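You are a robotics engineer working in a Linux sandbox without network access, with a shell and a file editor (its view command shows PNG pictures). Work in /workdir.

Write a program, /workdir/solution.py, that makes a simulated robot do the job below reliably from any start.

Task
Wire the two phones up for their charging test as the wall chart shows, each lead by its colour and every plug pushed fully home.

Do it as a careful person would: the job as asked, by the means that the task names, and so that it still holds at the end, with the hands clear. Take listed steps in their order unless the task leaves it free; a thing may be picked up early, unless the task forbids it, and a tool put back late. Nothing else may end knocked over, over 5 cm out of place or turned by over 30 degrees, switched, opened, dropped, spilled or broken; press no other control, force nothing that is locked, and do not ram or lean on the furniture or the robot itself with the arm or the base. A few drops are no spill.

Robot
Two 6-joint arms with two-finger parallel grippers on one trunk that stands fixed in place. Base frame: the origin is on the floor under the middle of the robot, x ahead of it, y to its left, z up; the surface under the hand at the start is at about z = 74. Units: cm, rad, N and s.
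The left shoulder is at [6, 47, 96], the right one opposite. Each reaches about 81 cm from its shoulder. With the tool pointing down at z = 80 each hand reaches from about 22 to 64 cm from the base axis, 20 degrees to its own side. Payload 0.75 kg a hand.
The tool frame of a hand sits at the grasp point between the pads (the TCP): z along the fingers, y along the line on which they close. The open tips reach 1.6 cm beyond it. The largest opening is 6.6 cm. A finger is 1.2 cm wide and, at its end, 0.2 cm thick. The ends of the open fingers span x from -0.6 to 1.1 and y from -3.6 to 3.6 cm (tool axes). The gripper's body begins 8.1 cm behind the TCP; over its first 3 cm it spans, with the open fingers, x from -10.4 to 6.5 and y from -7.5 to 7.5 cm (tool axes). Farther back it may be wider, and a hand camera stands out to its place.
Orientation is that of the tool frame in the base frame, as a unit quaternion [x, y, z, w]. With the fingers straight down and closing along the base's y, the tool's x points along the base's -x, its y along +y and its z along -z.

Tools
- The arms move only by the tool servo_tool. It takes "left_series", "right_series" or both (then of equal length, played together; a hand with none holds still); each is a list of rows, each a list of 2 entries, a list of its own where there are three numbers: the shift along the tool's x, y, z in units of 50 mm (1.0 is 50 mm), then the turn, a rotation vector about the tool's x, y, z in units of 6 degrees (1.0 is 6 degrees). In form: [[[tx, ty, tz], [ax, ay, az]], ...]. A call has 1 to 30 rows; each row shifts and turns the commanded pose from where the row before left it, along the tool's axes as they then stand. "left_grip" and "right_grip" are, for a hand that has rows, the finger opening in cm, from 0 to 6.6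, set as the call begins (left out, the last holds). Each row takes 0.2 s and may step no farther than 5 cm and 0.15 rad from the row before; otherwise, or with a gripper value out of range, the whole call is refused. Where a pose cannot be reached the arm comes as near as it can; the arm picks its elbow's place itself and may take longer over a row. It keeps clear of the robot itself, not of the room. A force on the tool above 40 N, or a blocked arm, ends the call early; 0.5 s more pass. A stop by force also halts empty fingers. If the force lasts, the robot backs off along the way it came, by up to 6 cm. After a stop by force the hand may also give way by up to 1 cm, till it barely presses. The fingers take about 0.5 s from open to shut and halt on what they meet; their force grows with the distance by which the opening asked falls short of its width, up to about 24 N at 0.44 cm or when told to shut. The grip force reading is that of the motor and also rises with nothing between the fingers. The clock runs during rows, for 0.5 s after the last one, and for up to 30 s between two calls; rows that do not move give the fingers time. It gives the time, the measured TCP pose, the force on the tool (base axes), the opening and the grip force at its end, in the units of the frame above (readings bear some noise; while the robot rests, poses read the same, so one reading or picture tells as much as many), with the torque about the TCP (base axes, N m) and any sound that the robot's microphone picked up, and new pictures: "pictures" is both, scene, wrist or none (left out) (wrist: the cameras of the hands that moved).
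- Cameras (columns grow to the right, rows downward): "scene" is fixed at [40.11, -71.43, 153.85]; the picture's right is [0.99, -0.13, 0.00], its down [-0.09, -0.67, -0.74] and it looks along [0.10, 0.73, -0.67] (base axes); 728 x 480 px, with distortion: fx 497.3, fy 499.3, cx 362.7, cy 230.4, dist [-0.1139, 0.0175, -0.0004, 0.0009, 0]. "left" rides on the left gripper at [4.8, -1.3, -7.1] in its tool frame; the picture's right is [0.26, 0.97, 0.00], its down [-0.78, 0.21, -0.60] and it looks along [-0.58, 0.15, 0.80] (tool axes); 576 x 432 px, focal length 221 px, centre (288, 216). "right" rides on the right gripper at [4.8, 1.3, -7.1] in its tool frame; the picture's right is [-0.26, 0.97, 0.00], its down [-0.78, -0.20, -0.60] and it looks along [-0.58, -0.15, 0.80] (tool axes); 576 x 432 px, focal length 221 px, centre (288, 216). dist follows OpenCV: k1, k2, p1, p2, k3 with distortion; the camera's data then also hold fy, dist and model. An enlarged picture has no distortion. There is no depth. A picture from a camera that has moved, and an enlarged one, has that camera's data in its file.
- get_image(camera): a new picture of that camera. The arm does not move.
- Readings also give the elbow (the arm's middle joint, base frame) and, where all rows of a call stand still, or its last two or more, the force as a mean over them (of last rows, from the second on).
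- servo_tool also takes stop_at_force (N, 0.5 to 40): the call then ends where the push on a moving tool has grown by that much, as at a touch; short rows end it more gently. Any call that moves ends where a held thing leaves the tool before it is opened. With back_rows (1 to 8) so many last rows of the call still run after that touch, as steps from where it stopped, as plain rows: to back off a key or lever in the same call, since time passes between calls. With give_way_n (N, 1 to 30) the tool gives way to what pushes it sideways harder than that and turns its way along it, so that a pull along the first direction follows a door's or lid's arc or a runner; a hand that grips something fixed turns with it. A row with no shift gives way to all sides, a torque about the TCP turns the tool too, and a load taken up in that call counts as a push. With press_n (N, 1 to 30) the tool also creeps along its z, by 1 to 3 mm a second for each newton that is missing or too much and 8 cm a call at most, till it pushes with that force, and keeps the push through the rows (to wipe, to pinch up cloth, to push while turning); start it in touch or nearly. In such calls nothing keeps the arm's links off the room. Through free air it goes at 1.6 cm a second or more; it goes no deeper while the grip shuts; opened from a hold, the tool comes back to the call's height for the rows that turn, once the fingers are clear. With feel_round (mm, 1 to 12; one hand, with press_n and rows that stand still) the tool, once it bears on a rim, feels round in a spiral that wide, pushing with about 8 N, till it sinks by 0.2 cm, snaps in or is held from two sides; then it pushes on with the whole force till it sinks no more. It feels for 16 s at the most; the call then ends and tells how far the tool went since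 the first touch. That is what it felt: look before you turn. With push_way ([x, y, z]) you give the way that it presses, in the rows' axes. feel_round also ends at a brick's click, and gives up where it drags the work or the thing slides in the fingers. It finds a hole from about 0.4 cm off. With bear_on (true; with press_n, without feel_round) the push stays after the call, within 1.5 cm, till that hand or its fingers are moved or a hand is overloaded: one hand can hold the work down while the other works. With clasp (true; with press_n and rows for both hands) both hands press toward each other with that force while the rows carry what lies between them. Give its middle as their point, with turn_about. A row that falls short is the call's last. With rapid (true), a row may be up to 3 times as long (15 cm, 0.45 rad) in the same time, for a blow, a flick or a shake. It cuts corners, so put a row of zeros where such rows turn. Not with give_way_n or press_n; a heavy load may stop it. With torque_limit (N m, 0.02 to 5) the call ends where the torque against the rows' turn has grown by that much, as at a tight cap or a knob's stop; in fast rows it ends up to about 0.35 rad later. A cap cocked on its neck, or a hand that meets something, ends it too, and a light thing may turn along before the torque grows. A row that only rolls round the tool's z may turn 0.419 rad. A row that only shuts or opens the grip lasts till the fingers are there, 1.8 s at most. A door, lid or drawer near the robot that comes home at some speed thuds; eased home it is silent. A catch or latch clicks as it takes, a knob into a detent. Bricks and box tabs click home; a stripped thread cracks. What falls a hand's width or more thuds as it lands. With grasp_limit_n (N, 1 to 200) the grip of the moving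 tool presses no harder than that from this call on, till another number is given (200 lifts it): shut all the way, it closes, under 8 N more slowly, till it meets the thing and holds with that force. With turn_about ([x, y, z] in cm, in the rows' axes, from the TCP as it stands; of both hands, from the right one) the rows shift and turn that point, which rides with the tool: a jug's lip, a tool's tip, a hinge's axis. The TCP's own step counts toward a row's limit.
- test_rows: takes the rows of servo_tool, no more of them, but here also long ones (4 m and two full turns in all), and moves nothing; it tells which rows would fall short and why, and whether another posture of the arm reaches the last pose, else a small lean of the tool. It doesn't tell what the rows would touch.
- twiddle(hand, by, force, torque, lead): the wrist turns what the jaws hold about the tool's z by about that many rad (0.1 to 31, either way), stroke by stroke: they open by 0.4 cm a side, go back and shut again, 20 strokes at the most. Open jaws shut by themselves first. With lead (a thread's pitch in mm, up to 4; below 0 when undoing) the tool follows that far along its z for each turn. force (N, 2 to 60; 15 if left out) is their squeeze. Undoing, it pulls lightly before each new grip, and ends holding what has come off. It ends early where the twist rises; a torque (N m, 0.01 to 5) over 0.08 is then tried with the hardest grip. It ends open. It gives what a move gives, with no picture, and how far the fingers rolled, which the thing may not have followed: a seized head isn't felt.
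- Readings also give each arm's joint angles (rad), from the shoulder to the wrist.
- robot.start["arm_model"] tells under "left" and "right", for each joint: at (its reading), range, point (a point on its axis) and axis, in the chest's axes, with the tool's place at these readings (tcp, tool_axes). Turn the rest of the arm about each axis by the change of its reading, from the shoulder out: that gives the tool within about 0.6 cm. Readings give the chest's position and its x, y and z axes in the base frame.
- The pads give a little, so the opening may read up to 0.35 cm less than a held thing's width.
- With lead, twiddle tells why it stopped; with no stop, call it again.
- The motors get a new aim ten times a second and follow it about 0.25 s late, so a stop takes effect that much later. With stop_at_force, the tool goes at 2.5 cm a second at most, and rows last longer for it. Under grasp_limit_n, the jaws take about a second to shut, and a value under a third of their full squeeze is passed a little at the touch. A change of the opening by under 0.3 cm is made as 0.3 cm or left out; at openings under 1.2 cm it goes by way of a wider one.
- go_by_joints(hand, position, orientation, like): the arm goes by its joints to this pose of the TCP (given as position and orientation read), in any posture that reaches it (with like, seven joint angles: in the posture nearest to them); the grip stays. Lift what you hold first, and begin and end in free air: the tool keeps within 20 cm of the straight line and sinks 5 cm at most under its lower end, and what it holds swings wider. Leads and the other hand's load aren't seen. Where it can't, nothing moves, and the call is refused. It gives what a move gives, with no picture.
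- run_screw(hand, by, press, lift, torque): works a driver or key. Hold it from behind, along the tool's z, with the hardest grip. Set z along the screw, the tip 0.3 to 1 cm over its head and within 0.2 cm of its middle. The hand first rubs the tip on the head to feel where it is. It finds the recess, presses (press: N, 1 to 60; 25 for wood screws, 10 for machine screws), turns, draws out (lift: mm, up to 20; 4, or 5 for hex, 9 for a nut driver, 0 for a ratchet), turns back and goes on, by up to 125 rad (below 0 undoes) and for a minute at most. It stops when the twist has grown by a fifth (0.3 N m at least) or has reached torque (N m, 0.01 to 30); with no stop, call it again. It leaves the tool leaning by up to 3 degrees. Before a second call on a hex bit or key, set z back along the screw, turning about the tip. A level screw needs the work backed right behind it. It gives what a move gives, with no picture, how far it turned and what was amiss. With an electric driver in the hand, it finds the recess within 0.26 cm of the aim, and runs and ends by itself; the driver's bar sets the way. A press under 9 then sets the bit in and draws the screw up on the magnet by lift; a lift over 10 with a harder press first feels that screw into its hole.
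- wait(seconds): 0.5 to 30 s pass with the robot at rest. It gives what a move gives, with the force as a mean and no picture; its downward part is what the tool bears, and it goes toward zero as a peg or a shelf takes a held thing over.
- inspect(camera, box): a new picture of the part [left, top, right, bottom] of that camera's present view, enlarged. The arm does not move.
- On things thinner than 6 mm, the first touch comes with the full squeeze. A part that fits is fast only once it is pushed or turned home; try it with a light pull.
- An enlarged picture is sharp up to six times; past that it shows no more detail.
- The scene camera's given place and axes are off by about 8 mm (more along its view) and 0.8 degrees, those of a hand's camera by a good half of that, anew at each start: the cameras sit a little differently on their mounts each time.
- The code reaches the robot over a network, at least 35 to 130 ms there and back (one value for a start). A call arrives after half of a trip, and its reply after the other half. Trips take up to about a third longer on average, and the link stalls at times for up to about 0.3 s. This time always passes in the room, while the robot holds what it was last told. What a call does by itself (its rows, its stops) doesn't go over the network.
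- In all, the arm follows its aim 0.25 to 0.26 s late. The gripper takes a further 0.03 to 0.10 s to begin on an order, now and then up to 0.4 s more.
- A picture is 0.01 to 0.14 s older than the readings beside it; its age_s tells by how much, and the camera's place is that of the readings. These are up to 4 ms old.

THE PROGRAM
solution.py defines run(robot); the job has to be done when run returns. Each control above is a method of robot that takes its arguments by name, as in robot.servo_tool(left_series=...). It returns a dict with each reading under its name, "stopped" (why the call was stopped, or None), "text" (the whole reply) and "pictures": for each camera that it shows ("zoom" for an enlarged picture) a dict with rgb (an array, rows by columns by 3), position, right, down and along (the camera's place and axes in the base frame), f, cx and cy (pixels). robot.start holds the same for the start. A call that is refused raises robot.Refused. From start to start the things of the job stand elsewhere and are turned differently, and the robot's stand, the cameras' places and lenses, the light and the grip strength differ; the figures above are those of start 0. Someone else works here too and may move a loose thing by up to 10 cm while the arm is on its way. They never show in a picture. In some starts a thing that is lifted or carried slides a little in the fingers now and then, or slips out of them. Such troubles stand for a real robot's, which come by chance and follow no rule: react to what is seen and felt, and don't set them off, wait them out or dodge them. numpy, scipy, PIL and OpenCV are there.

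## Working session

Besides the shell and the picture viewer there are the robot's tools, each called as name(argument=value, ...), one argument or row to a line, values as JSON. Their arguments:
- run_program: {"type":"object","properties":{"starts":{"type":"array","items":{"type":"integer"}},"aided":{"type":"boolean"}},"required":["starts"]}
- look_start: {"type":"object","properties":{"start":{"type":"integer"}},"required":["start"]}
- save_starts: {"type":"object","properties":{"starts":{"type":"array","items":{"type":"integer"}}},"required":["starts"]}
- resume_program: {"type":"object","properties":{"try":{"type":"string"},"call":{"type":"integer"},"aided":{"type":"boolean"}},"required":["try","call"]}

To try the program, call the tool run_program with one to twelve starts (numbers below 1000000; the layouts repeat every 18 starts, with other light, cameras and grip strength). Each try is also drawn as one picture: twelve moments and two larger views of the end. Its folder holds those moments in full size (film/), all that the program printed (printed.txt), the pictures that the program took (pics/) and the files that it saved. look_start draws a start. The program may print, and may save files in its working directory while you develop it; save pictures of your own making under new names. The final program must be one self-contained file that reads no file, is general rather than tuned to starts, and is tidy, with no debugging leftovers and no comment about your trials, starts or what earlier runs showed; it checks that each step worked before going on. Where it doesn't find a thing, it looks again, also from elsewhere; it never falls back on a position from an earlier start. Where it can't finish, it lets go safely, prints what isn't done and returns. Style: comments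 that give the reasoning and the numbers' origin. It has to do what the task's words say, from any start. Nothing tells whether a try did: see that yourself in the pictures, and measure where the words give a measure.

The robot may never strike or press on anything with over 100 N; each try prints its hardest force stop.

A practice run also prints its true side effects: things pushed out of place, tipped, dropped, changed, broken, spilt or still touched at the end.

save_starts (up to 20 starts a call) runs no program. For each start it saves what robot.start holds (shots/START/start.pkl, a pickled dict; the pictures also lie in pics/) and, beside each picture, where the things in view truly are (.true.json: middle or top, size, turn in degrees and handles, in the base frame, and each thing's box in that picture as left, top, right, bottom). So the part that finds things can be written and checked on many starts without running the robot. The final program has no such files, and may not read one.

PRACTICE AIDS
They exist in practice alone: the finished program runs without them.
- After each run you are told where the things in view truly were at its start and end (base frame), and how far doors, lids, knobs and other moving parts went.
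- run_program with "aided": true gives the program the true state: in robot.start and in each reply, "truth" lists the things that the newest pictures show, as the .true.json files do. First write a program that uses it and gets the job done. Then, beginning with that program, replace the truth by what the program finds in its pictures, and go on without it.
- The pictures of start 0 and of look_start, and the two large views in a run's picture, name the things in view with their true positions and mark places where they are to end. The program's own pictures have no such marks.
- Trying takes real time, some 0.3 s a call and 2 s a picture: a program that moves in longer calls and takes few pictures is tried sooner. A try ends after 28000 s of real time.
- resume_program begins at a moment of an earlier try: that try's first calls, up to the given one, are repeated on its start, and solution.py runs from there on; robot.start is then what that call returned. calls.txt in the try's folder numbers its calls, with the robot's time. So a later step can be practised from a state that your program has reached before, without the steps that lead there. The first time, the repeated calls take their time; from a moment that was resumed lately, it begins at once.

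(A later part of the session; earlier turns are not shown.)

```bash
cd /workdir && sed -n 1,300p src/50_hand.py
```

```text
# ---------------------------------------------------------------------------
# A hand at work.
# ---------------------------------------------------------------------------

DOWN = np.array([0.0, 0.0, -1.0])
PAD_GIVE = 0.1  # by so much the opening reads less than a held plug's width
CARRY_HEIGHT = 7.0  # of a plug's axis: over the plugs that are in, yet no long fall if it slips
WIGGLE = (3, -3, 3, -3)  # degrees of roll during a push, which take off some of the friction
LOOKOUT_HEIGHT = 11.0  # from here the camera sees the row of sockets under the shut fingers

# The hand as balls (x, y, z, radius) in tool axes: the fingers' backs and
# knuckles, the rail that they slide on, the two cameras and the wrist.
HAND_BALLS = np.array(
    [(-0.19 - 0.36 * back, y * (1 + 0.25 * back), 1.6 - back, 0.0) for back in range(7) for y in (-0.8, 0.8)]
    + [(x, y, -6.0, 1.9) for x in (-1, 1) for y in (-1.8, 1.8)] + [(0, y, -9.8, 2.2) for y in (-5.4, -2, 2, 5.4)]
    + [(4.8, 0, -8.5, 1.9), (-8.2, 0, -10, 2.6), (-4.5, 0, -11, 2.3), (0, 0, -13, 3.5), (0, 0, -19, 3.5)])
BULKY = HAND_BALLS[:, 3] > 0
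# Points on and between the backs of the fingers, when they are open for a plug.
OPEN_FINGERS = np.array([(-0.19 - 0.36 * back, y * (1.7 + 0.33 * back), 1.6 - back)
                         for back in range(7) for y in np.linspace(-1, 1, 7)])


def hands_apart(tools, other):
    """The gaps (cm) between a hand at each of these poses and the other one."""
    middles = carry_all(tools, HAND_BALLS[:, :3])
    return np.min([np.linalg.norm(middles - middle, axis=-1) - HAND_BALLS[:, 3] - radius
                   for middle, radius in zip(carry(other, HAND_BALLS[:, :3]), HAND_BALLS[:, 3])], axis=(0, -1))


class Hand(Arm):
    """An arm at work on the bench.

    Its readings stay some millimetres off, differently in each posture. So the
    last steps are steered by close views that hold both the plug and its goal.
    """

    def __init__(self, robot, side, devices):
        super().__init__(robot, side)
        self.find_mount(robot.start["pictures"][side])
        self.devices = devices
        self.sign = 1 if side == "left" else -1
        self.parking = shift(28, 38 * self.sign, 104) @ hand_axes(90)
        self.ready = self.joints_for(shift(35, 15 * self.sign, 98) @ hand_axes(90))
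        self.parked = False
        self.held = None  # the plug's pose in the tool's frame
        self.drag = np.zeros(6)  # the load that the joints' friction alone shows
        self.pressing = np.zeros(6)  # the force and torque last asked for
        self.way_back = []

    # -- Getting about --------------------------------------------------------

    def go(self, *targets, **options):
        if not self.travel(*targets, **options):
            raise Setback("the arm was held up on its way")

    def rise(self):
        """Back away from the devices and up, from wherever the hand is."""
        x, _, z = self.tool[:3, 3]
        if z < 92:
            back = shift(x=-min(3.0, max(0.0, x - 40))) @ self.tool
            # On the table the fingers would rake up cords.
            clear = shift(z=1.0 if z < TABLE + 3 else 0.0)
            self.move(clear @ self.tool, shift(z=1.5) @ clear @ back, shift(x=-1, z=94 - z) @ back, step=2.5)

    def park(self):
        """Go out of the other arm's way. High up, the hand can point down only on its own side of the middle."""
        for _ in range(3):
            if not self.parked:
                self.rise()
                clear = shift(30, self.sign * max(12, self.sign * self.tool[1, 3]), 102) @ hand_axes(90)
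                self.parked = self.travel(clear, self.parking, grip=FULL_OPEN)
        if not self.parked:
            raise Setback(f"the {self.side} arm cannot get out of the way")

    def clearance(self, tools, balls=HAND_BALLS):
        """The least gap (cm) between the hand at this pose, or at each of many, and a device."""
        middles = carry_all(np.asarray(tools), balls[:, :3])
        gaps = []
        for device in self.devices:
            for box in DEVICE_BOXES[device.name]:
                outside = np.maximum(carry(inverse(device.pose), middles) @ box[:, :3].T + box[:, 3], 0)
                gaps.append(np.linalg.norm(outside, axis=-1) - balls[:, 3])
        return np.min(gaps, axis=(0, -1))

    def ease_of(self, *targets):
        """How well the arm can take these poses: 1 at best, 0 or less if it cannot."""
        worst, angles = 1.0, self.ready
        for target in targets:
            if worst > 0:
                angles = self.chain.posture(target, angles)
                worst = min(worst, self.chain.ease(angles))
        return worst

    # -- Looking --------------------------------------------------------------

    def look_from(self, x, y, z, axes):
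        """Bring the camera to this place, or as near as the arm can, and give its whole view."""
        self.rise()
        for nearer in (0, 5, 10, 15, 20):
            target = pose((x - nearer / 2, y + nearer * self.sign, z) - carry(axes, self.mount[:3, 3]), axes[:3, :3])
            if self.ease_of(target) > 0.1:
                # Hanging straight down, the hand takes a second to settle in its wrist's play, unseen by the readings.
                self.travel(target, rest=7, grip=FULL_OPEN)
                break
        return self.look()

    def look_down(self, x, y):
        """A view from high above (x, y). The camera is mounted 15 degrees askew, which the hand's roll takes out."""
        return self.look_from(x, y, 111, hand_axes(93) @ turn("z", 15 * self.sign))

    def survey(self, devices):
        """Find these devices, looking at their fronts from the likeliest place first and then from elsewhere."""
        for y in (10, 24, -4, 36, -16):
            missing = [device for device in devices if not device.sure]
            if missing:
                view = self.look_from(29, y * self.sign, 101, hand_axes(58 if y < 15 else 68))
                for device in missing:
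                    device.spot(view)

    def sight(self, device, pitch, yaw, roll):
        """Measure a device with the hand turned by these angles to its front, 26 cm off, where nothing is in the way.

        Gives the joints' readings and the device's pose in the tool's frame, or None.
        """
        device.level()
        facing = device.pose @ shift(z=4) @ turn("z", yaw * self.sign)
        eye = carry(facing @ turn("y", pitch - 10), (-26, 0, 0))
        axes = pose(axes=facing[:3, :3]) @ hand_axes(pitch) @ turn("z", roll * self.sign)
        if device.spot(self.look_from(*eye, axes)):
            view = self.look_at(carry(device.pose, DEVICE_OUTLINES[device.name].points), 1.0)
            if device.renew(view, 0.8):
                return self.told, self.angles, inverse(view.tool) @ device.pose
        return None

    def see_plug(self, end, guess, close=False):
        """Look for a plug that lies about `guess`, from over it or with the fingers `close` round it.

        Gives its pose for gripping, or None if it shows too poorly.
        """
        reach, least = (0.6, 0.7) if close else (2.0, 0.5)
        view = self.look_at(carry(guess, end.shape.box), reach + 0.4)
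        # It lies flat on the table, unless a cord lifts one end, or its own cord twists it up on one edge.
        middle = (-end.shape.length / 2, 0, 0)
        guess = upright(*guess[:3, 3], heading(guess))
        guesses = turned(guess, 8, 1, "z", middle) + turned(guess, 10, 2, "y", middle)[1:]
        groups = [guesses] + [[rolled] for rolled in turned(guess, 22, 0 if end.shape.round else 2, "x")[1:]]
        fit = best_fit(view, end.outline, end.coloured_starts(view, groups, reach), spread(0.3, (2, 3, 4)), 0.15, True)
        keep(fit); note(self, "plug", six(fit.pose), "off", (fit.pose - guess)[:3, 3], fit.share, fit.count)  #dev
        if close and fit.in_view > 30 and fit.share < 0.3:
            raise Setback("the plug has been pushed aside")
        if fit.share < least or fit.count < 20 or fit.share < 0.9 and end.right_way_round(view, fit) is not fit:
            note(self, "no plug")  #dev
            return None
        # Its shadow makes a black plug seem lower and more tilted than the table lets it be.
        centre = carry(fit.pose, middle)
        lift = centre[2] - TABLE - end.shape.height / 2
        centre -= min(lift, 0) * (view.eye - centre) / (view.eye - centre)[2]
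        yaw, pitch, roll = Rotation.from_matrix(fit.pose[:3, :3]).as_euler("ZYX", degrees=True)
        most = np.degrees(max(lift, 0) / (end.shape.length / 2))
        # The pads square a flat plug that is rolled by less than its diagonal, 25 degrees, against them.
        roll = np.clip(roll, -28, 28) if abs(roll) > 8 else 0
        return upright(*centre, yaw) @ turn("y", np.clip(pitch, -most, most)) @ turn("x", roll) @ shift(x=-middle[0])

    def check_opening(self, end):
        if abs(self.opening + PAD_GIVE - end.shape.width) > 0.2:
            note(self, "opening", self.opening)  #dev
            raise Setback("the plug is not in the fingers")

    def fit_held(self, view, outline_of, starts, reach):
        """Between flat pads the plug can only slide along them and pivot."""
        trust = spread((reach, reach / 5, reach), (4 * reach, 12 * reach, 4 * reach))
        fit = best_fit(view, outline_of, starts, trust, 0.12, any_colour=True)
        keep(fit)  #dev
        change = inverse(self.held) @ inverse(view.tool) @ fit.pose  #dev
        if np.abs(twist(change) * [1, 1, 1, 3, 3, 3]).max() > 0.12 or fit.share < 0.75: note(self, "held change", six(change), fit.share, fit.count, self.opening)  #dev
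        if fit.share > 0.5 and fit.count >= 12:
            self.held = inverse(view.tool) @ fit.pose
        return fit.share > 0.5

    def find_held(self, end):
        """Measure afresh how the plug sits in the fingers, where all of its outline shows. Gives the view."""
        self.check_opening(end)
        view = self.look_at(carry(self.tool @ self.held, end.shape.box), 0.6)
        guesses = turned(view.tool @ self.held, 4, 6, "y", (-end.shape.length / 2, 0, 0))
        if not self.fit_held(view, end.outline, end.starts(view, guesses, 0.5), 0.4):
            raise Setback("the plug cannot be made out in the fingers")
        return view

    def tip(self, end):
        """The pose of the held plug's tip in the socket's frame."""
        return inverse(end.socket()) @ self.tool @ self.held @ shift(x=end.shape.tip)

    def see_socket(self, end, reach, follow=True):
        """Measure the device anew, `follow` small shifts of the held plug, and give the tip's pose."""
        self.check_opening(end)
        view = self.look_at(np.vstack([carry(self.tool @ self.held, end.shape.box), end.front()]))
        if follow and not self.fit_held(view, end.outline_at_socket, [view.tool @ self.held], 0.15):
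            raise Miss("the plug has shifted in the fingers")
        end.device.renew(view, reach, (end.shape, view.tool @ self.held))
        tip = self.tip(end)
        note(self, "tip", six(tip), end.device.fit)  #dev
        return tip

    def see_seated(self, end, nearer):
        """Look at a plug that was put in. Gives its pose in the socket's frame, or None if it is gone."""
        self.rise()
        lookout = shift(x=nearer) @ self.lookout(end, inverse(end.grip(end.pitch)))
        self.go(shift(z=3) @ lookout, lookout, rest=2, grip=FULL_OPEN)
        end.device.renew(self.look_at(end.front(), 1.5), 2.0)
        view = self.look_at(carry(end.socket(), end.shape.box), 2.5)
        end.device.renew(view, 0.2)
        # Its tip keeps the plug at the socket. It may stand out, and a pin lets it roll, a short tip sag or lean.
        if end.shape.round:
            play, tilts = (10, 1.5, 1.5), turned(np.eye(4), 22, 2, "x")
        else:
            play, tilts = (3, 6, 6), turned(np.eye(4), 12, 1) + turned(turn("y", -12), 12, 1)
        guesses = (end.socket() @ tilt @ shift(x=-out) for out in (0, 0.2, end.shape.tip / 2) for tilt in tilts)
        fit = best_fit(view, end.outline_at_socket, guesses, spread((0.4, 0.06, 0.06), play), 0.25, any_colour=True)
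        keep(fit); note(self, "SEATED", end, six(inverse(end.socket()) @ fit.pose), fit.share, fit.count, end.device.fit)  #dev
        return inverse(end.socket()) @ fit.pose if fit.share > 0.55 else None

    # -- Taking a plug --------------------------------------------------------

    @staticmethod
    def hover(taking):
        """Back along the fingers from a grip: the camera sees little that is straight below the hand."""
        return shift(z=2.5) @ taking @ shift(z=-6.5)

    def taking_merit(self, taking):
        """How good this pose is for taking a plug from the table: 1 at best, 0 or less if impossible."""
        merit, hover = min(1.0, self.clearance(taking) / 2.0), self.hover(taking)
        # A finger that comes down on a plug that is in, or on the first of its cord, levers it loose.
        fingers = carry(taking, OPEN_FINGERS)
        for end in (end for device in self.devices for end in device.ends if end.home):
            root = carry(end.socket(), spots(-np.arange(0.5, 6.1, 0.5), 0, 0))
            merit = min(merit, nearest(fingers[fingers[:, 2] < TABLE + 5], root).min(initial=9) - 0.7)
        return min(merit, self.ease_of(shift(z=8) @ hover, hover, taking)) if merit > 0 else 0.0

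    def putting_merit(self, end, pitch):
        """The same for putting the plug in with a grip at this pitch. It sits best in the fingers at 56 degrees."""
        grip = end.grip(pitch)
        seated = end.socket() @ grip
        # Shut on a plug that is home, the fingers are 0.7 cm from the front at best; the rest should keep 2 cm off.
        merit = min(1.0, self.clearance(seated) / 0.7, self.clearance(shift(x=-2) @ seated, HAND_BALLS[BULKY]) / 2.0)
        if merit > 0:
            merit = min(merit, self.ease_of(self.lookout(end, inverse(grip)), shift(x=-6) @ seated, seated))
        return max(0.0, merit) * (1 - abs(pitch - 56) / 80) * (1 - abs(end.roll) / 120)

    def close_on(self, end, plug, grip, width, way, see, leeway=0.3):
        """Come along `way` to this grip, its height right to `leeway` cm, and shut the fingers on this width.

        see(pose) gives the plug's pose anew.
        """
        aim = pose(-2.2 * way) @ plug @ grip
        for attempt in range(5):
            if not self.arrive(aim, way, 3.0):
                raise Setback("the arm was held up on its way to the plug")
            plug = see(plug)
            ahead, aside, above = carry(inverse(plug) @ self.tool, FINGER_NEAR) - carry(grip, FINGER_NEAR)
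            note(self, "take", np.array([ahead, aside, above]), six(inverse(plug) @ self.tool @ inverse(grip)), self.load[:3])  #dev
            # More than 8 N upward is the table, or a cord under the fingers: it is no use to aim lower.
            down = self.load[2] > 8
            if down and above > 1.5:
                raise Setback("something is in the fingers' way")
            if attempt and abs(ahead) < 0.33 and abs(aside) < 0.7 and (abs(above) < leeway or down and above < 0.55):
                break
            goal = shift(z=above + 0.15 if down else 0) @ plug @ grip
            aim = displaced(self.aim, difference(self.tool, goal))
        # The pads will centre the plug and turn it square to them.
        self.held = inverse(grip) @ untwist(twist(grip @ inverse(self.tool) @ plug) * (1, 0, 1, 0, 1, 0))
        if self.load[2] > 9:
            # Fingers that press hard on the mat stick to it as they shut.
            self.move(self.sprung(self.aim, self.load * (1 - 6 / self.load[2])), rest=1)
        if not self.play([], grip=0, rest=5):
            self.play([], grip=0, rest=5)
        # A cord that is caught as well, if only in the plug's rounded corner, adds 0.05 cm or more.
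        excess = self.opening + PAD_GIVE - width
        end.snagged = excess > 0.045
        if end.snagged or excess < -0.2:
            note(self, "opening", self.opening)  #dev
            self.let_go(end)
            raise Setback("a cord is caught in the fingers" if end.snagged else "the fingers have missed the plug")
        return plug

    def come_over(self, end, plug, grip):
        """Bring the open fingers over this grip on the plug that was seen at `plug`. Gives its pose anew, or None."""
        hover = self.hover(plug @ grip)
        self.rise()
        self.go(shift(z=8) @ hover, hover, rest=2, grip=end.shape.width + 1.8)
        return self.see_plug(end, plug)

    def grasp(self, end, plug, pitch, high=False):
        """Take hold of a loose plug. Gives the pose where it was.

        With a `high` grip the fingers' ends pass over a cord that lies beside it.
        """
        def see(last):
            # A black plug shows poorly between the fingers. The last sight of it then stands.
```

```bash
cd /workdir && sed -n 300,570p src/50_hand.py
```

```text
            # A black plug shows poorly between the fingers. The last sight of it then stands.
            seen = self.see_plug(end, last, close=True)
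            return last if seen is None else seen
        grip = shift(z=1.2 * CORD_WIDTH * high) @ end.grip(pitch)
        end.fumbles += 1
        plug = self.come_over(end, plug, grip)
        if plug is None:
            raise Setback("the plug is not where it was")
        plug = self.close_on(end, plug, grip, end.shape.width, DOWN, see, 0.1 if high else 0.3)
        end.fumbles = 0
        return plug

    def draw_back(self, end, plug, grip):
        """With this grip on its cord, draw a plug that the fingers cannot take backward, and off the devices."""
        seen = self.come_over(end, plug, grip)
        plug = plug if seen is None else upright(*seen[:3, 3], heading(seen))
        self.close_on(end, plug, grip, CORD_WIDTH, DOWN, lambda last: last)
        self.relax()
        lifted = shift(z=1.2) @ self.aim
        self.move(lifted, pose(-6 * unit(plug[:3, 0] + (0.4, 0, 0))) @ lifted, step=1.0, rest=2)
        self.let_go(end)

    def grasp_at_socket(self, end, depth):
        """Take hold of a plug whose shoulder is at this depth. Set by the socket, the fingers square the plug."""
        def see(_):
            end.device.renew(self.look_at(end.front()), 1.0)
            return end.socket() @ shift(x=depth)
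        grip = end.grip(end.pitch)
        self.play([], grip=end.shape.width + 2.4, rest=2)
        # From behind, which keeps the fingers off the supply's knobs.
        way = (end.socket() @ grip)[:3, 2]
        plug = self.close_on(end, end.socket() @ shift(x=depth), grip, end.shape.width, way, see)
        self.relax()
        # Here it is the hand that gives way as the fingers shut.
        self.held = inverse(self.tool) @ plug

    def check_grip(self, end):
        view = self.find_held(end)
        if overlaid(view, end.shape, view.tool @ self.held):
            raise Setback("another cord lies across the plug")

    def lift(self, back=0.0):
        """Take the gripped plug off the table, first drawing it `back` cm out from under what may lie on it."""
        self.relax()
        out = pose(-back * (self.tool @ self.held)[:3, 0]) @ self.aim
        self.move(shift(z=0.8) @ self.aim, shift(z=1.0) @ out, shift(z=3.2) @ out, step=1.0, rest=2)

    def carry_to(self, goal):
        """Carry the lifted plug to this pose of the tool, far enough back to pass the devices."""
        lift = max(0.0, TABLE + CARRY_HEIGHT - (self.tool @ self.held)[2, 3])
        balls = np.vstack([HAND_BALLS, np.r_[carry(self.held, (1.0, 0, 0)), 1.0]])
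        for back in (0, 3, 6, 9):
            lifted = shift(-min(back, 3), 0, lift) @ self.tool
            between = shift(x=-back) @ displaced(lifted, difference(lifted, goal) / 2)
            way = [lifted, between, goal] if back else [lifted, goal]
            gaps = self.clearance(route(lifted, way, 2.0), balls)
            if gaps.min() > min(3.0, gaps[-1] - 0.3):
                break
        # Tipped down, the wrist stays bent where the arm would otherwise not get through.
        way = [max((tool @ turn("y", degrees) for degrees in (0, 10, 20)),
                   key=lambda tipped: min(0.3, self.ease_of(tipped))) for tool in way[:-1]]
        self.go(*way, goal, step=2.0, rest=2)

    def let_go(self, end):
        """Open the fingers and take them up and back. Going back, the hand drifts sideways by a centimetre."""
        back = -(self.tool @ self.held)[:3, 0]
        self.play([], grip=end.shape.width + 2.4, rest=3)
        self.held = None
        self.move(pose(0.6 * back) @ shift(z=1.8) @ self.aim, pose(3.5 * back) @ shift(z=5) @ self.aim, rest=2)

    def put_down(self, end, plug):
        """Lay the held plug on the table at this pose. The fingers are opened whatever happens."""
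        try:
            if self.opening > 0.3:
                lying = plug @ inverse(self.held)
                self.carry_to(shift(z=CARRY_HEIGHT - 1) @ lying)
                self.move(displaced(self.aim, difference(self.tool, shift(z=0.2) @ lying)), step=1.0, rest=2)
        finally:
            self.let_go(end)

    # -- Putting it in --------------------------------------------------------

    def lookout(self, end, held):
        return end.socket() @ shift(-end.shape.tip - 5.5, 0, LOOKOUT_HEIGHT - end.place[2, 3]) @ inverse(held)

    def tool_at(self, end, depth, offset=(0, 0)):
        """The tool's pose with the plug square to its socket, its tip `depth` cm inside and `offset` (y, z) aside."""
        return end.socket() @ shift(depth - end.shape.tip, *offset) @ inverse(self.held)

    def approach(self, end, depth, offset=(0, 0)):
        if self.clearance(self.tool_at(end, end.shape.tip)) < 0.15:
            raise Setback("the plug has slid too far in the fingers")
        aim = displaced(self.aim, difference(self.tool, self.tool_at(end, depth, offset)))
        if not self.arrive(aim, end.socket()[:3, 0], 2.0):
            raise Setback("the arm was held up before the socket")

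    def bring(self, end):
        """Carry the plug that was just lifted to 4.5 cm before its socket."""
        self.carry_to(self.lookout(end, self.held))
        self.see_socket(end, 2.0, follow=False)
        self.go(self.tool_at(end, -4.5), step=1.5)

    def slip(self, end):
        """The way (y, z of the socket) in which the tip slides over the front when it is driven against it.

        The arm is stiff along itself and soft across, so it gives way sideways.
        """
        rates = end.socket()[:3, :3].T @ self.chain.forward(self.angles)[1][:3]
        give = rates @ (rates / STIFFNESS).T
        return unit(-give[1:, 0] / give[0, 0])

    def sweep(self, end, across):
        """Let the tip slide over the hole, `across` cm beside its middle, so that it drops in.

        The hole leaves 0.5 mm all round, less than the arm can be placed to. A
        slide finds it from 1.2 mm beside its line and anywhere along it.
        Gives the tip's pose in the socket's frame.
        """
        along = self.slip(end)
        aside = np.array([-along[1], along[0]])
        offset = across * aside - 0.28 * along
        for _ in range(6):
            # Come in by stages: the depth is the least certain of what is seen.
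            first = self.tip(end)[0, 3] < -1.5
            self.approach(end, -0.9 if first else -0.45, offset)
            tip = self.see_socket(end, 0.6 if first else 0.4)
            miss = offset - tip[1:3, 3]
            if (abs(miss @ aside) < 0.1 and abs(miss @ along) < 0.16 and -0.7 < tip[0, 3] < -0.1
                    and np.abs(twist(tip)[3:]).max() < np.radians(2)):
                break
        self.drag, axes = self.load, end.socket()[:3, :3]
        steps = np.arange(0.13, 0.85 - tip[0, 3], 0.13)
        self.play([pose(axes @ (step, *(miss * min(1.0, step / 0.4)))) @ self.aim for step in steps], rest=3)
        tip = self.see_socket(end, 0.4)
        note(self, "SWEEP", across, along, tip[:3, 3], axes.T @ (self.load - self.drag)[:3])  #dev
        if np.hypot(*tip[1:3, 3]) > 0.35 or (tip[0, 3] < 0.35 and tip[1:3, 3] @ along > 0.2):
            raise Miss("the tip slid past the hole")
        return tip

    def bear(self, point, force, wiggle=()):
        """Press with `force` (N) at `point`, beyond the joints' drag. `wiggle`: degrees to roll the wrist by, in turn.

        The readings scatter by 1.5 N, so only part of what they show amiss is made good at a time.
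        """
        wanted = self.wrench(point, force)
        aim = self.sprung(self.aim, wanted - self.pressing + 0.6 * (self.pressing + self.load - self.drag))
        self.pressing = wanted
        return self.move(*(aim @ turn("z", degrees) for degrees in wiggle), aim, step=1.2, rest=3)

    def push_home(self, end, tip, enough=17):
        """Push straight, harder by steps, till the plug is heard to snap in, or is seen home under `enough` N.

        A plug snaps at 13 to 16 N, and the supply and the holder slide at about
        17. Leaning down adds to their grip on the mat.
        """
        self.pressing, self.sounds, start = self.drag - self.load, [], end.socket()
        # By 11.5 N a tip that is in the hole has gone on by a quarter of its length; one on the rim has not.
        least = min(tip[0, 3] + 0.14 * end.shape.tip, 0.6 * end.shape.tip)
        for force in (7, 10, 11.5, 13, 14, 15, 16, 17, 18.5, 20, 22):
            # In the hole's mouth the tip is steered to the middle.
            axes = end.socket()[:3, :3]
            sideways = -axes[:, 1:] @ unit(tip[1:3, 3]) if tip[0, 3] < 0.25 else DOWN
            point = carry(end.socket(), tip[:3, 3])
            went = self.bear(point, force * axes[:, 0] + 2.0 * sideways, WIGGLE)
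            if any("snap" in sound for sound in self.sounds):
                note(self, "push", force, tip[:3, 3], end.socket()[:3, :3].T @ (self.load - self.drag)[:3], True)  #dev
                # The catch takes 0.15 cm before the shoulder meets the front.
                self.bear(point, 13 * axes[:, 0] + 2.0 * DOWN, WIGGLE)
                return
            tip = self.see_socket(end, 0.5)
            slid = (inverse(start) @ end.socket())[0, 3]
            note(self, "push", force, tip[:3, 3], end.socket()[:3, :3].T @ (self.load - self.drag)[:3], "slid", slid)  #dev
            # Short of its catch, a plug stands out by 0.2 cm.
            if force >= enough and tip[0, 3] > end.shape.tip - 0.07:
                return
            if slid > 1.0:
                raise Setback("the device slides away before the plug is home")
            if not went or (force > 11 and tip[0, 3] < least) or (force > 8 and tip[0, 3] < 0.12):
                break
        raise Miss("the plug does not go in")

    def draw_out(self, end):
        """Back off from the socket, to where the plug hangs free."""
        self.relax()
        out = min(self.tip(end)[0, 3], -3.0)
        self.move(displaced(self.aim, difference(self.tool, self.tool_at(end, out))), step=0.7, rest=2)

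    def put_in(self, end):
        for across in (0, 0.1, -0.1, 0.19, -0.19):
            # From here the plug's shoulder shows against the plain front, below the socket.
            self.approach(end, -2.5)
            self.find_held(end)
            self.see_socket(end, 0.6, follow=False)
            try:
                return self.push_home(end, self.sweep(end, across))
            except Miss as miss:
                note(self, "MISS", miss)  #dev
                self.draw_out(end)
        raise Setback("the plug does not go in")

    def put_back_in(self, end):
        """Push a loosened plug home, or else put it in anew. One that was not out past its catch makes no sound."""
        try:
            self.drag = np.zeros(6)
            self.find_held(end)
            self.push_home(end, self.see_socket(end, 0.6, follow=False), 14)
        except Miss as miss:
            note(self, "MISS", miss)  #dev
            self.draw_out(end)
            self.put_in(end)

    # -- Holding the meter down -----------------------------------------------

    def holds(self, meter):
        """Tool poses within reach that set the fingers' ends on the meter's top, and their y on the meter."""
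        depth, half, height = DEVICE_SIZES["meter"]
        places = spots(np.linspace(2.5, depth - 2, 5), np.linspace(2 - half, half - 2, 9), height)
        points, shoulder = carry(meter.pose, places), self.chain.points[1]
        outward = np.degrees(np.arctan2(*(points.mean(0) - shoulder)[1::-1]))
        tools = []
        for inward, pitch, roll in spots((-15, 0, 15, 30, 45, 60), (20, 30, 42, 55), (-60, -30, 0, 30, 60)):
            axes = turn("z", outward - self.sign * inward) @ hand_axes(pitch) @ turn("z", roll)
            tools += [pose(point, axes[:3, :3]) for point in points - carry(axes, FINGER_NEAR)]
        tools, sides = np.array(tools), np.resize(places[:, 1], len(tools))
        # The wrist is 20 cm behind the TCP; at 60.6 cm from the shoulder the elbow is straight.
        near = np.linalg.norm(tools[:, :3, 3] - 20 * tools[:, :3, 2] - shoulder, axis=1) < 59
        return tools[near], sides[near]

    def best_hold(self, end, other, holds):
        """Where to press on the meter while the other hand is at `other`: (merit up to 1, tool pose or None).

        The nearer to the plug's line, the less the meter can turn about the fingers.
        """
        tools, sides = holds
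        if len(tools):
            gaps = np.minimum(hands_apart(tools, other), 1.5 + self.clearance(tools, HAND_BALLS[BULKY]))
            askew = np.abs(tools[:, 2, 1]) + np.abs(tools[:, 2, 2] + 0.67)
            merits = np.minimum(gaps, 5.0) / 5.0 * (1 - np.abs(sides - end.place[1, 3]) / 50 - askew / 5)
            for index in np.argsort(-merits)[:60]:
                if gaps[index] > 2.0 and self.ease_of(*self.hold_way(tools[index])) > 0.15:
                    self.gap = gaps[index]  #dev
                    return merits[index], tools[index]
        return 0.0, None

    def hold_way(self, tool):
        """From its own side and from above, over the supply's top."""
        above = shift(z=4.0) @ tool
        return [shift(-3, 14 * self.sign, 10) @ above, shift(z=5) @ above @ shift(z=-3), above, tool]

    def hold_down(self, tool):
        """Set the shut fingers on the meter and press down with 20 N, which trebles its grip on the mat."""
        self.parked = False
        self.way_back = self.hold_way(tool)[-2::-1]
        self.go(*self.way_back[::-1], grip=0, rest=2)
        self.move(displaced(self.aim, difference(self.tool, shift(z=-0.4) @ tool)), step=0.7, rest=2)
        note(self, "hold touch", difference(tool, self.tool)[:3], self.load[:3], self.gap)  #dev
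        self.drag, self.pressing = np.zeros(6), -self.load
        for force in (12, 20, 20):
            self.bear(carry(self.tool, FINGER_NEAR), force * DOWN)
        note(self, "hold", difference(tool, self.tool)[:3], self.load[:3])  #dev
        # Farther off its place than this, it could be in the other hand's way.
        if self.load[2] < 12 or np.linalg.norm(difference(tool, self.tool)[:3]) > 1.8:
            raise Setback("the other hand cannot hold the meter down")

    def release(self):
        self.relax()
        self.move(shift(z=3) @ self.aim)
        self.parked = self.travel(*self.way_back, self.parking)
```

```bash
cd /workdir && cat src/20_view.py && cat tools/sm.sh tools/ed.py exp8.py tools/dv.py
```

```text
# ---------------------------------------------------------------------------
# Pictures, and fitting a known shape to their edges.
# ---------------------------------------------------------------------------

# Weights on (r, g, b) whose sum is higher inside an outline than outside it.
DARKER = (-0.33, -0.34, -0.33)
BRIGHTER = (0.33, 0.34, 0.33)
LESS_GREEN = (0.0, -1.0, 0.0)
MORE_RED = (1.0, 0.0, 0.0)
REDDER = (0.8, -0.8, 0.0)
BLUER = (-0.7, -0.2, 0.9)
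MORE_BLUE = (0.0, 0.0, 1.0)
YELLOWER = (0.6, 0.2, -0.8)


class View:
    """A picture from a hand camera, with the poses of camera and tool."""

    def __init__(self, picture, tool, mount, opening):
        self.rgb = np.asarray(picture["rgb"], np.float32)
        self.f = picture["f"]
        # The given centre counts from the picture's corner, arrays from a pixel's middle.
        self.centre = np.array([picture["cx"], picture["cy"]]) - 0.5
        self.size = np.array(self.rgb.shape[1::-1])
        self.tool = tool
        self.camera = tool @ mount
        self.eye = self.camera[:3, 3]
        self.opening = opening

    def painted(self, tint, weights):
        """The same view in plain grey, but for what has this tint (0 to 1 by pixel), which gets these weights."""
        view = copy.copy(self)
        view.rgb = 128 + 100 * tint[..., None] * np.float32(weights)
        return view

    def pixels(self, points):
        local = (np.asarray(points, float) - self.eye) @ self.camera[:3, :3]
        return self.centre + self.f * local[..., :2] / np.maximum(local[..., 2:], 0.1)

    def rays(self, pixels):
        flat = (np.asarray(pixels, float) - self.centre) / self.f
        return np.concatenate([flat, np.ones_like(flat[..., :1])], -1) @ self.camera[:3, :3].T

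    def inside(self, pixels, margin=3):
        return np.all((pixels > margin) & (pixels < self.size - 1 - margin), axis=-1)

    def behind(self, points, solid, where, margin=0.0):
        """Which points does a convex solid (its face planes, posed at `where`) hide?"""
        back = inverse(where)
        start = solid[:, :3] @ carry(back, self.eye) + solid[:, 3] - margin
        slope = carry(back, points) @ solid[:, :3].T + solid[:, 3] - margin - start
        with np.errstate(divide="ignore", invalid="ignore"):
            crossing = -start / slope
        enter = np.where(slope < 0, crossing, 0.0).max(-1)
        leave = np.where(slope > 0, crossing, 1.0).min(-1)
        return enter < np.minimum(leave, 1.0)

    def behind_fingers(self, points, margin=0.08):
        hidden = np.zeros(len(points), bool)
        for side in (-1, 1):
            where = self.tool @ shift(y=side * self.opening / 2)
            for solid in FINGER_SOLIDS[side]:
                hidden |= self.behind(points, solid, where, margin)
        return hidden

    def over_fingers(self, points, margin=0.08):
        """Which points show in the picture where a finger is, before it or behind it?"""
        return self.behind_fingers(self.eye + 40.0 * unit(points - self.eye), margin)


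class Outline:
    """Points on a thing's edges, in its own frame.

    Each has the edge's direction (the inside lies to its left, as the camera
    sees it), colour weights that tell inside from outside, and a part name.
    """

    def __init__(self, points, tangents, weights, part):
        self.points = np.asarray(points, float).reshape(-1, 3)
        self.tangents = np.broadcast_to(tangents, self.points.shape)
        self.weights = np.broadcast_to(weights, self.points.shape)
        self.parts = np.broadcast_to(part, len(self.points))

    def __add__(self, other):
        return Outline(*(np.concatenate([a, b]) for a, b in zip(self.columns(), other.columns())))

    def __getitem__(self, chosen):
        return Outline(*(column[chosen] for column in self.columns()))

    def columns(self):
        return self.points, self.tangents, self.weights, self.parts


def line(start, end, count, weights, part, span=(0.06, 0.94)):
    start, end = np.array(start, float), np.array(end, float)
    along = np.linspace(*span, count)[:, None]
    return Outline(start + along * (end - start), unit(end - start), weights, part)


def rectangle(y, z, width, height, counts, weights, part):
    """A rectangle about (y, z) on a front, which is the plane x = 0 seen from -x."""
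    corners = [(0, y + a * width / 2, z + b * height / 2) for a, b in ((1, -1), (-1, -1), (-1, 1), (1, 1))]
    sides = [line(corners[k], corners[(k + 1) % 4], counts[k % 2], weights, part, (0.12, 0.88))
             for k in range(4)]
    return sum(sides[1:], sides[0])


def circle(y, z, radius, count, weights, part):
    angle = np.arange(count) * 2 * np.pi / count
    zero = np.zeros(count)
    return Outline(np.c_[zero, y - radius * np.cos(angle), z + radius * np.sin(angle)],
                   np.c_[zero, np.sin(angle), np.cos(angle)], weights, part)


def normals_in(view, points, tangents):
    """Pixels of edge points, and the direction in the picture that leads outside."""
    pixels = view.pixels(points)
    along = unit(view.pixels(points + 0.01 * tangents) - pixels)
    return pixels, np.stack([-along[..., 1], along[..., 0]], -1)


def sample(image, pixels):
    """Values of an image at a 2-D array of pixel places."""
    return cv2.remap(image, np.asarray(pixels, np.float32), None, cv2.INTER_LINEAR,
                     borderMode=cv2.BORDER_REPLICATE)


def find_edges(view, pixels, normals, weights, reach, any_colour=False):
    """Along each normal, the offset of the likeliest edge, and whether there is one.

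    With `any_colour`, a step of any other kind than the expected one also counts, though less.
    """
    offsets = np.arange(-reach - 3, reach + 3.01, 0.5)
    across = pixels[:, None] + offsets[None, :, None] * normals[:, None]
    sideways = normals[:, None, ::-1] * (1, -1)
    profile = sum(sample(view.rgb, across + k * sideways) for k in (-1.5, -0.5, 0.5, 1.5)) / 4
    slopes = gaussian_filter1d(profile, 2.2, axis=1, order=1, mode="nearest")
    slope = np.einsum("nsk,nk->ns", slopes, weights)
    if any_colour:
        slope = np.minimum(slope, -0.6 * np.linalg.norm(slopes, axis=2))
    # Scaled so that a sharp step gives its height as a share of the local brightness.
    level = gaussian_filter1d(profile.max(2), 5, axis=1, mode="nearest").mean(1, keepdims=True)
    step = -6.5 * slope / (level + 15)
    peak = np.zeros(step.shape, bool)
    peak[:, 4:-4] = (step[:, 4:-4] >= step[:, 3:-5]) & (step[:, 4:-4] > step[:, 5:-3])
    peak &= step > 0.09
    merit = np.where(peak, np.sqrt(np.abs(step)) * np.exp(-0.5 * (offsets / reach) ** 2), 0)
    best = np.clip(merit.argmax(1), 1, len(offsets) - 2)
    before, top, after = (step[np.arange(len(best)), best + k] for k in (-1, 0, 1))
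    fraction = np.clip(0.5 * (before - after) / (before - 2 * top + after - 1e-9), -1, 1)
    return offsets[best] + 0.5 * fraction, merit.max(1) > 0


class Fit:
    """A fitted pose, the number of edge points in view, and the count and the share of them that agree with it."""

    def __init__(self, where, agree):
        self.pose, self.in_view = where, len(agree)
        self.count = int(agree.sum())
        self.share = self.count / max(1, self.in_view)


def slide_outline(view, outline_of, guesses, reach, step, depths=(0,), any_colour=False):
    """The pose near one of the `guesses` whose outline best meets the picture's edges, by trying all.

    Each is shifted across the line of sight by up to `reach` in steps of
    `step`, and along it by each of `depths` (all cm). The likeliest guess comes first.
    """
    steps = np.arange(-round(reach / step), round(reach / step) + 1) * step
    best, found, image = -np.inf, guesses[0], None
    for rank, guess in enumerate(guesses):
        outline = outline_of(view, guess)
        outline = outline[view.inside(view.pixels(carry(guess, outline.points)), -60)]
        if len(outline.points) < 5:
            continue
        outline = outline[::1 + len(outline.points) // 100]
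        points = carry(guess, outline.points)
        if image is None:
            sight = points.mean(0) - view.eye
            right = unit(np.cross(sight, (0.01, 0, 1)))
            shifts = spots(steps, steps, depths) @ np.array([right, np.cross(unit(sight), right), unit(sight)])
            width = max(1.5, step * view.f / np.linalg.norm(sight))
            image = cv2.GaussianBlur(view.rgb, (0, 0), width / 2)
        normals = normals_in(view, points, outline.tangents @ guess[:3, :3].T)[1]
        pixels = view.pixels(points + shifts[:, None])
        inner, outer = sample(image, pixels - width * normals), sample(image, pixels + width * normals)
        contrast = np.sum((inner - outer) * outline.weights, 2)
        if any_colour:
            contrast = np.maximum(contrast, 0.6 * np.linalg.norm(inner - outer, axis=2))
        contrast /= np.maximum(inner, outer).max(2) + 15
        score = np.mean(np.clip(contrast, -0.25, 0.25) * view.inside(pixels), axis=1)
        # Where the picture leaves it open, as along parallel edges, the first guess should stand.
        score -= 0.007 * np.linalg.norm(shifts, axis=1) / reach + 0.001 * rank
        if score.max() > best:
            best, found = score.max(), pose(shifts[score.argmax()]) @ guess
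    return found


def fit_outline(view, outline_of, guess, deviation, reach, any_colour=False, start=None):
    """Move a thing from `start`, or else from `guess`, till its outline lies on the picture's edges.

    outline_of(view, pose) gives the edge points that can be seen. `deviation`
    says how well the guess is trusted; `reach` (cm) is how far from the
    outline edges are sought at first. It then shrinks to about two pixels.
    """
    where = guess if start is None else start
    for stage in (1.0, 0.6, 0.35, 0.2, 0.1, 0.0):
        outline = outline_of(view, where)
        outline = outline[view.inside(view.pixels(carry(where, outline.points)))]
        if not len(outline.points):
            return Fit(guess, np.array([], bool))
        points = carry(where, outline.points)
        pixels, normals = normals_in(view, points, outline.tangents @ where[:3, :3].T)
        span = max(2.5, stage * reach * view.f / np.median(np.linalg.norm(points - view.eye, axis=1)))
        offsets, found = find_edges(view, pixels, normals, outline.weights, span, any_colour)
        targets = pixels + offsets[:, None] * normals
        for _ in range(4):
            misses = np.sum((targets - view.pixels(carry(where, outline.points))) * normals, 1)
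            rates = miss_rates(view, where, outline.points, normals)
            # Cauchy weights drop stray edges. Neighbouring points err alike,
            # so each counts as if it were good to a pixel or so only.
            scale = max(0.6, span / 4)
            trust = found / (1 + (misses / scale) ** 2) / (2 * scale) ** 2
            information = np.diag(deviation ** -2.0) + (rates.T * trust) @ rates
            pull = rates.T @ (trust * misses) - twist(inverse(guess) @ where) / deviation ** 2
            where = where @ untwist(np.linalg.solve(information, pull))
    return Fit(where, found & (np.abs(misses) < 1.2))


def best_fit(view, outline_of, starts, deviation, reach, any_colour=False):
    """The best of the fits from several poses, the likeliest first. One that is plainly right ends the search."""
    best = None
    for start in starts:
        fit = fit_outline(view, outline_of, start, deviation, reach, any_colour)
        if best is None or fit.share > best.share + 0.04:
            best = fit
        if best.share > 0.9:
            break
    return best


def miss_rates(view, where, points, normals):
    """How fast each point moves along its normal (px) as the thing shifts and turns."""
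    local = inverse(view.camera) @ where
    seen = carry(local, points)
    depth = np.maximum(seen[:, 2:], 0.1)
    gradient = np.c_[normals, -np.sum(normals * seen[:, :2], 1, keepdims=True) / depth] * view.f / depth
    gradient = gradient @ local[:3, :3]
    return np.c_[gradient, np.cross(points, gradient)]


#!/bin/bash
# sm.sh RUN START [pattern]: short summary of a try
grep -E "${3:-PLAN|ASIDE|SETBACK|\[[0-9]+\] \[.(stop|heard: [^s])|lost|opening|True$}" /workdir/runs/$(printf %03d $1)_start$2/notes.txt | grep -v loose | sed -e "s/banana plug into//; s/USB plug into//; s/'//g; s/  */ /g" | cut -c1-130
def sub(path,old,new,count=1):
    s=open(path).read(); assert s.count(old)>=1,(path,old[:60]); assert count!=1 or s.count(old)==1,(path,old[:60],s.count(old))
    open(path,'w').write(s.replace(old,new))
def between(path,a,b,new):
    s=open(path).read(); i=s.index(a); j=s.index(b,i); open(path,'w').write(s[:i]+new+s[j:])
B,G,V,S,F,A,H,O,J=['/workdir/src/'+n for n in('38_bench.py','10_geom.py','20_view.py','30_shapes.py','35_finding.py','40_arm.py','50_hand.py','55_overview.py','60_job.py')]
COUNT={}
def nth(key,*ns):
    COUNT[key]=COUNT.get(key,0)+1; return COUNT[key] in ns
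def drop(hand,why):
    note(hand,'INJECT drop',why); hand.play([],grip=3.2,rest=3); hand.play([],grip=0,rest=4)
def wrap(cls,name,before):
    old=getattr(cls,name)
    def new(self,*a,**k):
        before(self,*a); return old(self,*a,**k)
    setattr(cls,name,new)
def _see_socket(hand,end,reach,*a):
    if reach==2.0:
        if nth('lookout',2): drop(hand,'at lookout')
        if COUNT['lookout']==6:
            note(hand,'INJECT device'); end.device.pose=end.device.pose@shift(2,5)@turn('z',8)
def _grasp(hand,end,plug,*a):
    if nth('grasp',5):
        note(hand,'INJECT plug'); plug[:3,3]+=(-3,5,0)
def _sweep(hand,end,across):
    if nth('sweep',6): drop(hand,'before socket')
def _put(hand,end,plug):
    if hand.opening>.5 and nth('put',1): drop(hand,'aside')
def _slide(hand,end):
    if nth('put_in',2,9):
        note(hand,'INJECT slide'); hand.held=hand.held@shift(-1.8)@turn('y',7)@shift(1.8+.3,0,.15)
wrap(Hand,'see_socket',_see_socket); wrap(Hand,'grasp',_grasp); wrap(Hand,'sweep',_sweep); wrap(Hand,'put_down',_put); wrap(Hand,'put_in',_slide)
import sys,glob; sys.path.insert(0,'/workdir/tools'); from mont import mont; from lg import rundir
d=rundir(sys.argv[1]); fs=[]
for a in sys.argv[4:]:
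    lo,hi=(map(int,a.split('-')) if '-' in a else (int(a),int(a)))
    fs+=[f for f in sorted(glob.glob(d+'/dbg/*.jpg')) if lo<=int(f[-8:-4])<=hi]
mont(fs,'/workdir/view/a.png',int(sys.argv[2]),float(sys.argv[3]),[f[-8:-4] for f in fs])
```

```bash
cd /workdir && bash tools/sm.sh 41 39 'INJECT|SETBACK|MISS|stop|pop|lost|opening|thud|no plug|RESYNC|PLAN|ASIDE|DRAW|loose' | cut -c1-200 | head -120; cat tools/t_loose.py tools/off.py
```

```text
55 R PLAN blue wide meter OUT B 0.4 left 46 0 0.53
109 R PLAN white wide meter OUT A 0.0 None 0 0 0.92
109 R ASIDE white wide meter OUT A [ 41.84 -14.14 74.48] [ 0. 0. -5.4] [38. 3. 74.48] [0. 0. 2.7] 64 False
120 R INJECT drop aside
132 R PLAN white wide meter OUT A 0.0 None 0 0 0.92
132 R ASIDE white wide meter OUT A [ 41.95 -14. 74.48] [ 0. 0. -5.7] [38. 3. 74.48] [0. 0. 2.7] 64 False
154 R PLAN white wide meter OUT A 0.85 left 52 0 0.92
165 L INJECT drop at lookout
 [166] [heard: thud]
167 L opening 0.0
169 L SETBACK white wide meter OUT A the plug is not in the fingers
198 L PLAN red meter PLUS 0.84 left 46 0 0.87
198 L INJECT plug
200 L no plug
200 L SETBACK red meter PLUS the plug is not where it was
216 L PLAN black supply MINUS 0.44 left 58 0 0.88
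229 L INJECT slide
274 L ASIDE black meter MINUS [41.48 23.71 74.55] [ 0. 0. -19.5] [43. 19. 74.55] [0. 0. 2.6] 82 True
282 L opening 1.22
284 L SETBACK black meter MINUS a cord is caught in the fingers
311 L ASIDE black meter MINUS [41.9 23.21 74.55] [ 0. 0. -26.9] [40. 20. 74.55] [0. 0. 2.6] 82 True
339 L PLAN red supply PLUS 0.52 left 52 0 0.95
395 R ASIDE white small holder white phone [ 40.35 -22.37 74.41] [ 0. 0. -64.1] [ 37. -24. 74.41] [0. 0. 4.6] 64 False
416 R PLAN blue small holder blue phone 0.98 right 58 0 0.97
455 R PLAN white small holder white phone 0.98 right 58 0 0.97
465 R INJECT device
466 - socket lost 0.28 30
470 L SETBACK white small holder white phone the device is not where it was
490 R PLAN white small holder white phone 0.75 right 46 0 0.97
533 L ASIDE red meter PLUS [44.33 13.78 74.55] [ 0. 0. -16.] [44. 10. 74.55] [0. 0. 3.] 82 True
544 L opening 1.32
546 L SETBACK red meter PLUS a cord is caught in the fingers
558 L PLAN black meter MINUS 0.62 left 70 0 0.8
567 L opening 1.22
569 L SETBACK black meter MINUS a cord is caught in the fingers
581 L DRAW red meter PLUS [44.31 11.72 74.55] [ 0. 0. -41.2] [-4.7 0. 1.21] [ 0. 162. 0.]
 [588] [stopped in row 1 (left hand): the force on the tool passed its limit at 40 N (the readings are from after the ]
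589 L opening 1.16
591 L SETBACK red meter PLUS a cord is caught in the fingers
603 L ASIDE black meter MINUS [41.38 13.65 74.55] [ 0. 0. -43.6] [40. 11. 74.55] [0. 0. 2.6] 82 True
627 L PLAN black meter MINUS 0.73 left 70 0 0.8
649 L INJECT drop before socket
652 L opening 0.0
659 L SETBACK black meter MINUS the plug is not in the fingers
671 L PLAN black meter MINUS 0.74 left 46 0 0.8
721 L ASIDE red meter PLUS [43.62 7.94 74.55] [ 0. 0. -34.6] [40. 6. 74.55] [0. 0. 2.6] 82 True
723 L no plug
723 L SETBACK red meter PLUS the plug is not where it was
734 L ASIDE red meter PLUS [43.67 7.96 74.55] [ 0. 0. -34.6] [40. 6. 74.55] [0. 0. 2.7] 82 True
736 L no plug
736 L SETBACK red meter PLUS the plug is not where it was
747 L DRAW red meter PLUS [43.64 7.96 74.55] [ 0. 0. -34.6] [-5.2 0. 1.21] [ 0. 146. 0.]
749 L no plug
752 L opening 0.4
754 L SETBACK red meter PLUS a cord is caught in the fingers
"""t_loose.py OUT RUNFOLDER...: overview fits again, with the flip"""
exec(open('/workdir/tools/off.py').read())
import re
def cordness(view,tint,shape,where):
    back=shape.length+shape.SLEEVE
    rays=[carry(where@shift(-back)@turn('z',a),spots(-np.linspace(.3,1.3,8),0,0)) for a in range(-30,31,5)]
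    return sample(tint,view.pixels(np.array(rays))).mean(1).max()
out=[]
for r in sys.argv[2:]:
    L=load('runs/'+r); ST=states(r); plans={}
    devs=[Device(n) for n in ('supply','meter','holder')]; ends=wall_chart(*devs)
    for l in open(f'runs/{r}/notes.txt'):
        m=re.search(r'^(\d+) (.) loose (\w+) (\w+).*?\[(.*?)\] \[(.*?)\] \[(.*?)\] (\d+)',l)
        if not m: continue
        n=int(m.group(1)); k=int(m.group(2)=='R'); colour=m.group(3)
        old=max(float(x) for x in re.findall(r'\d\.\d+',m.group(7)))
        if old>0.97 and n%5: continue
        P=untwist(np.r_[[float(x) for x in m.group(5).split()],np.radians([float(x) for x in m.group(6).split()])])
        def V(n):
            h=ST[n-1][0][k]; return View(getpic(L,n),h['tool'],h['mount'],h['opening'])
        n0=max(i for i in range(n) if L[i][1]=='get_image')
        if n0 not in plans: plans={n0:Plan(V(n0))}
        cands=plans[n0].plugs(colour,[])
        if not cands: continue
        middle=min(cands,key=lambda c:np.linalg.norm(c[:2,3]-carry(P,(-1.3,0,0))[:2]))
        view=V(n); tint=colour_maps(view)[colour]
        end=[e for e in ends if e.colour==colour][0]; res=[]
        for rival in {end.shape:end,end.partner.shape:end.partner}.values():
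            f=rival.fit_lying(view,middle); px=top_pixels(view,rival.shape,f.pose)
            res.append((rival.shape.name,round(f.share,2),f.count,round(heading(f.pose)),round(float(sample(colour_maps(view)['mat'],px).mean()),2) if px.size else 9,round(heading(P))))
        out.append((r,n,colour,old,res))
    print(r,len(out),flush=True)
pickle.dump(out,open(sys.argv[1],'wb'))
"""offline: exec the solution + dev helpers"""
import sys,glob; sys.path.insert(0,'/workdir/tools')
exec(''.join(open(f).read() for f in sorted(glob.glob('/workdir/src/[0-9]*.py'))+['/workdir/tools/dev.py']))
from lg import load,getpic; from mont import mont
class FakeRobot:
    def __init__(s,start): s.start=start

def states(r):
    f=open(f'/workdir/runs/{r}/states.pkl','rb'); ST={}
    try:
        while True:
            n,*st=pickle.load(f); ST[n]=st
    except EOFError: pass
    return ST
```

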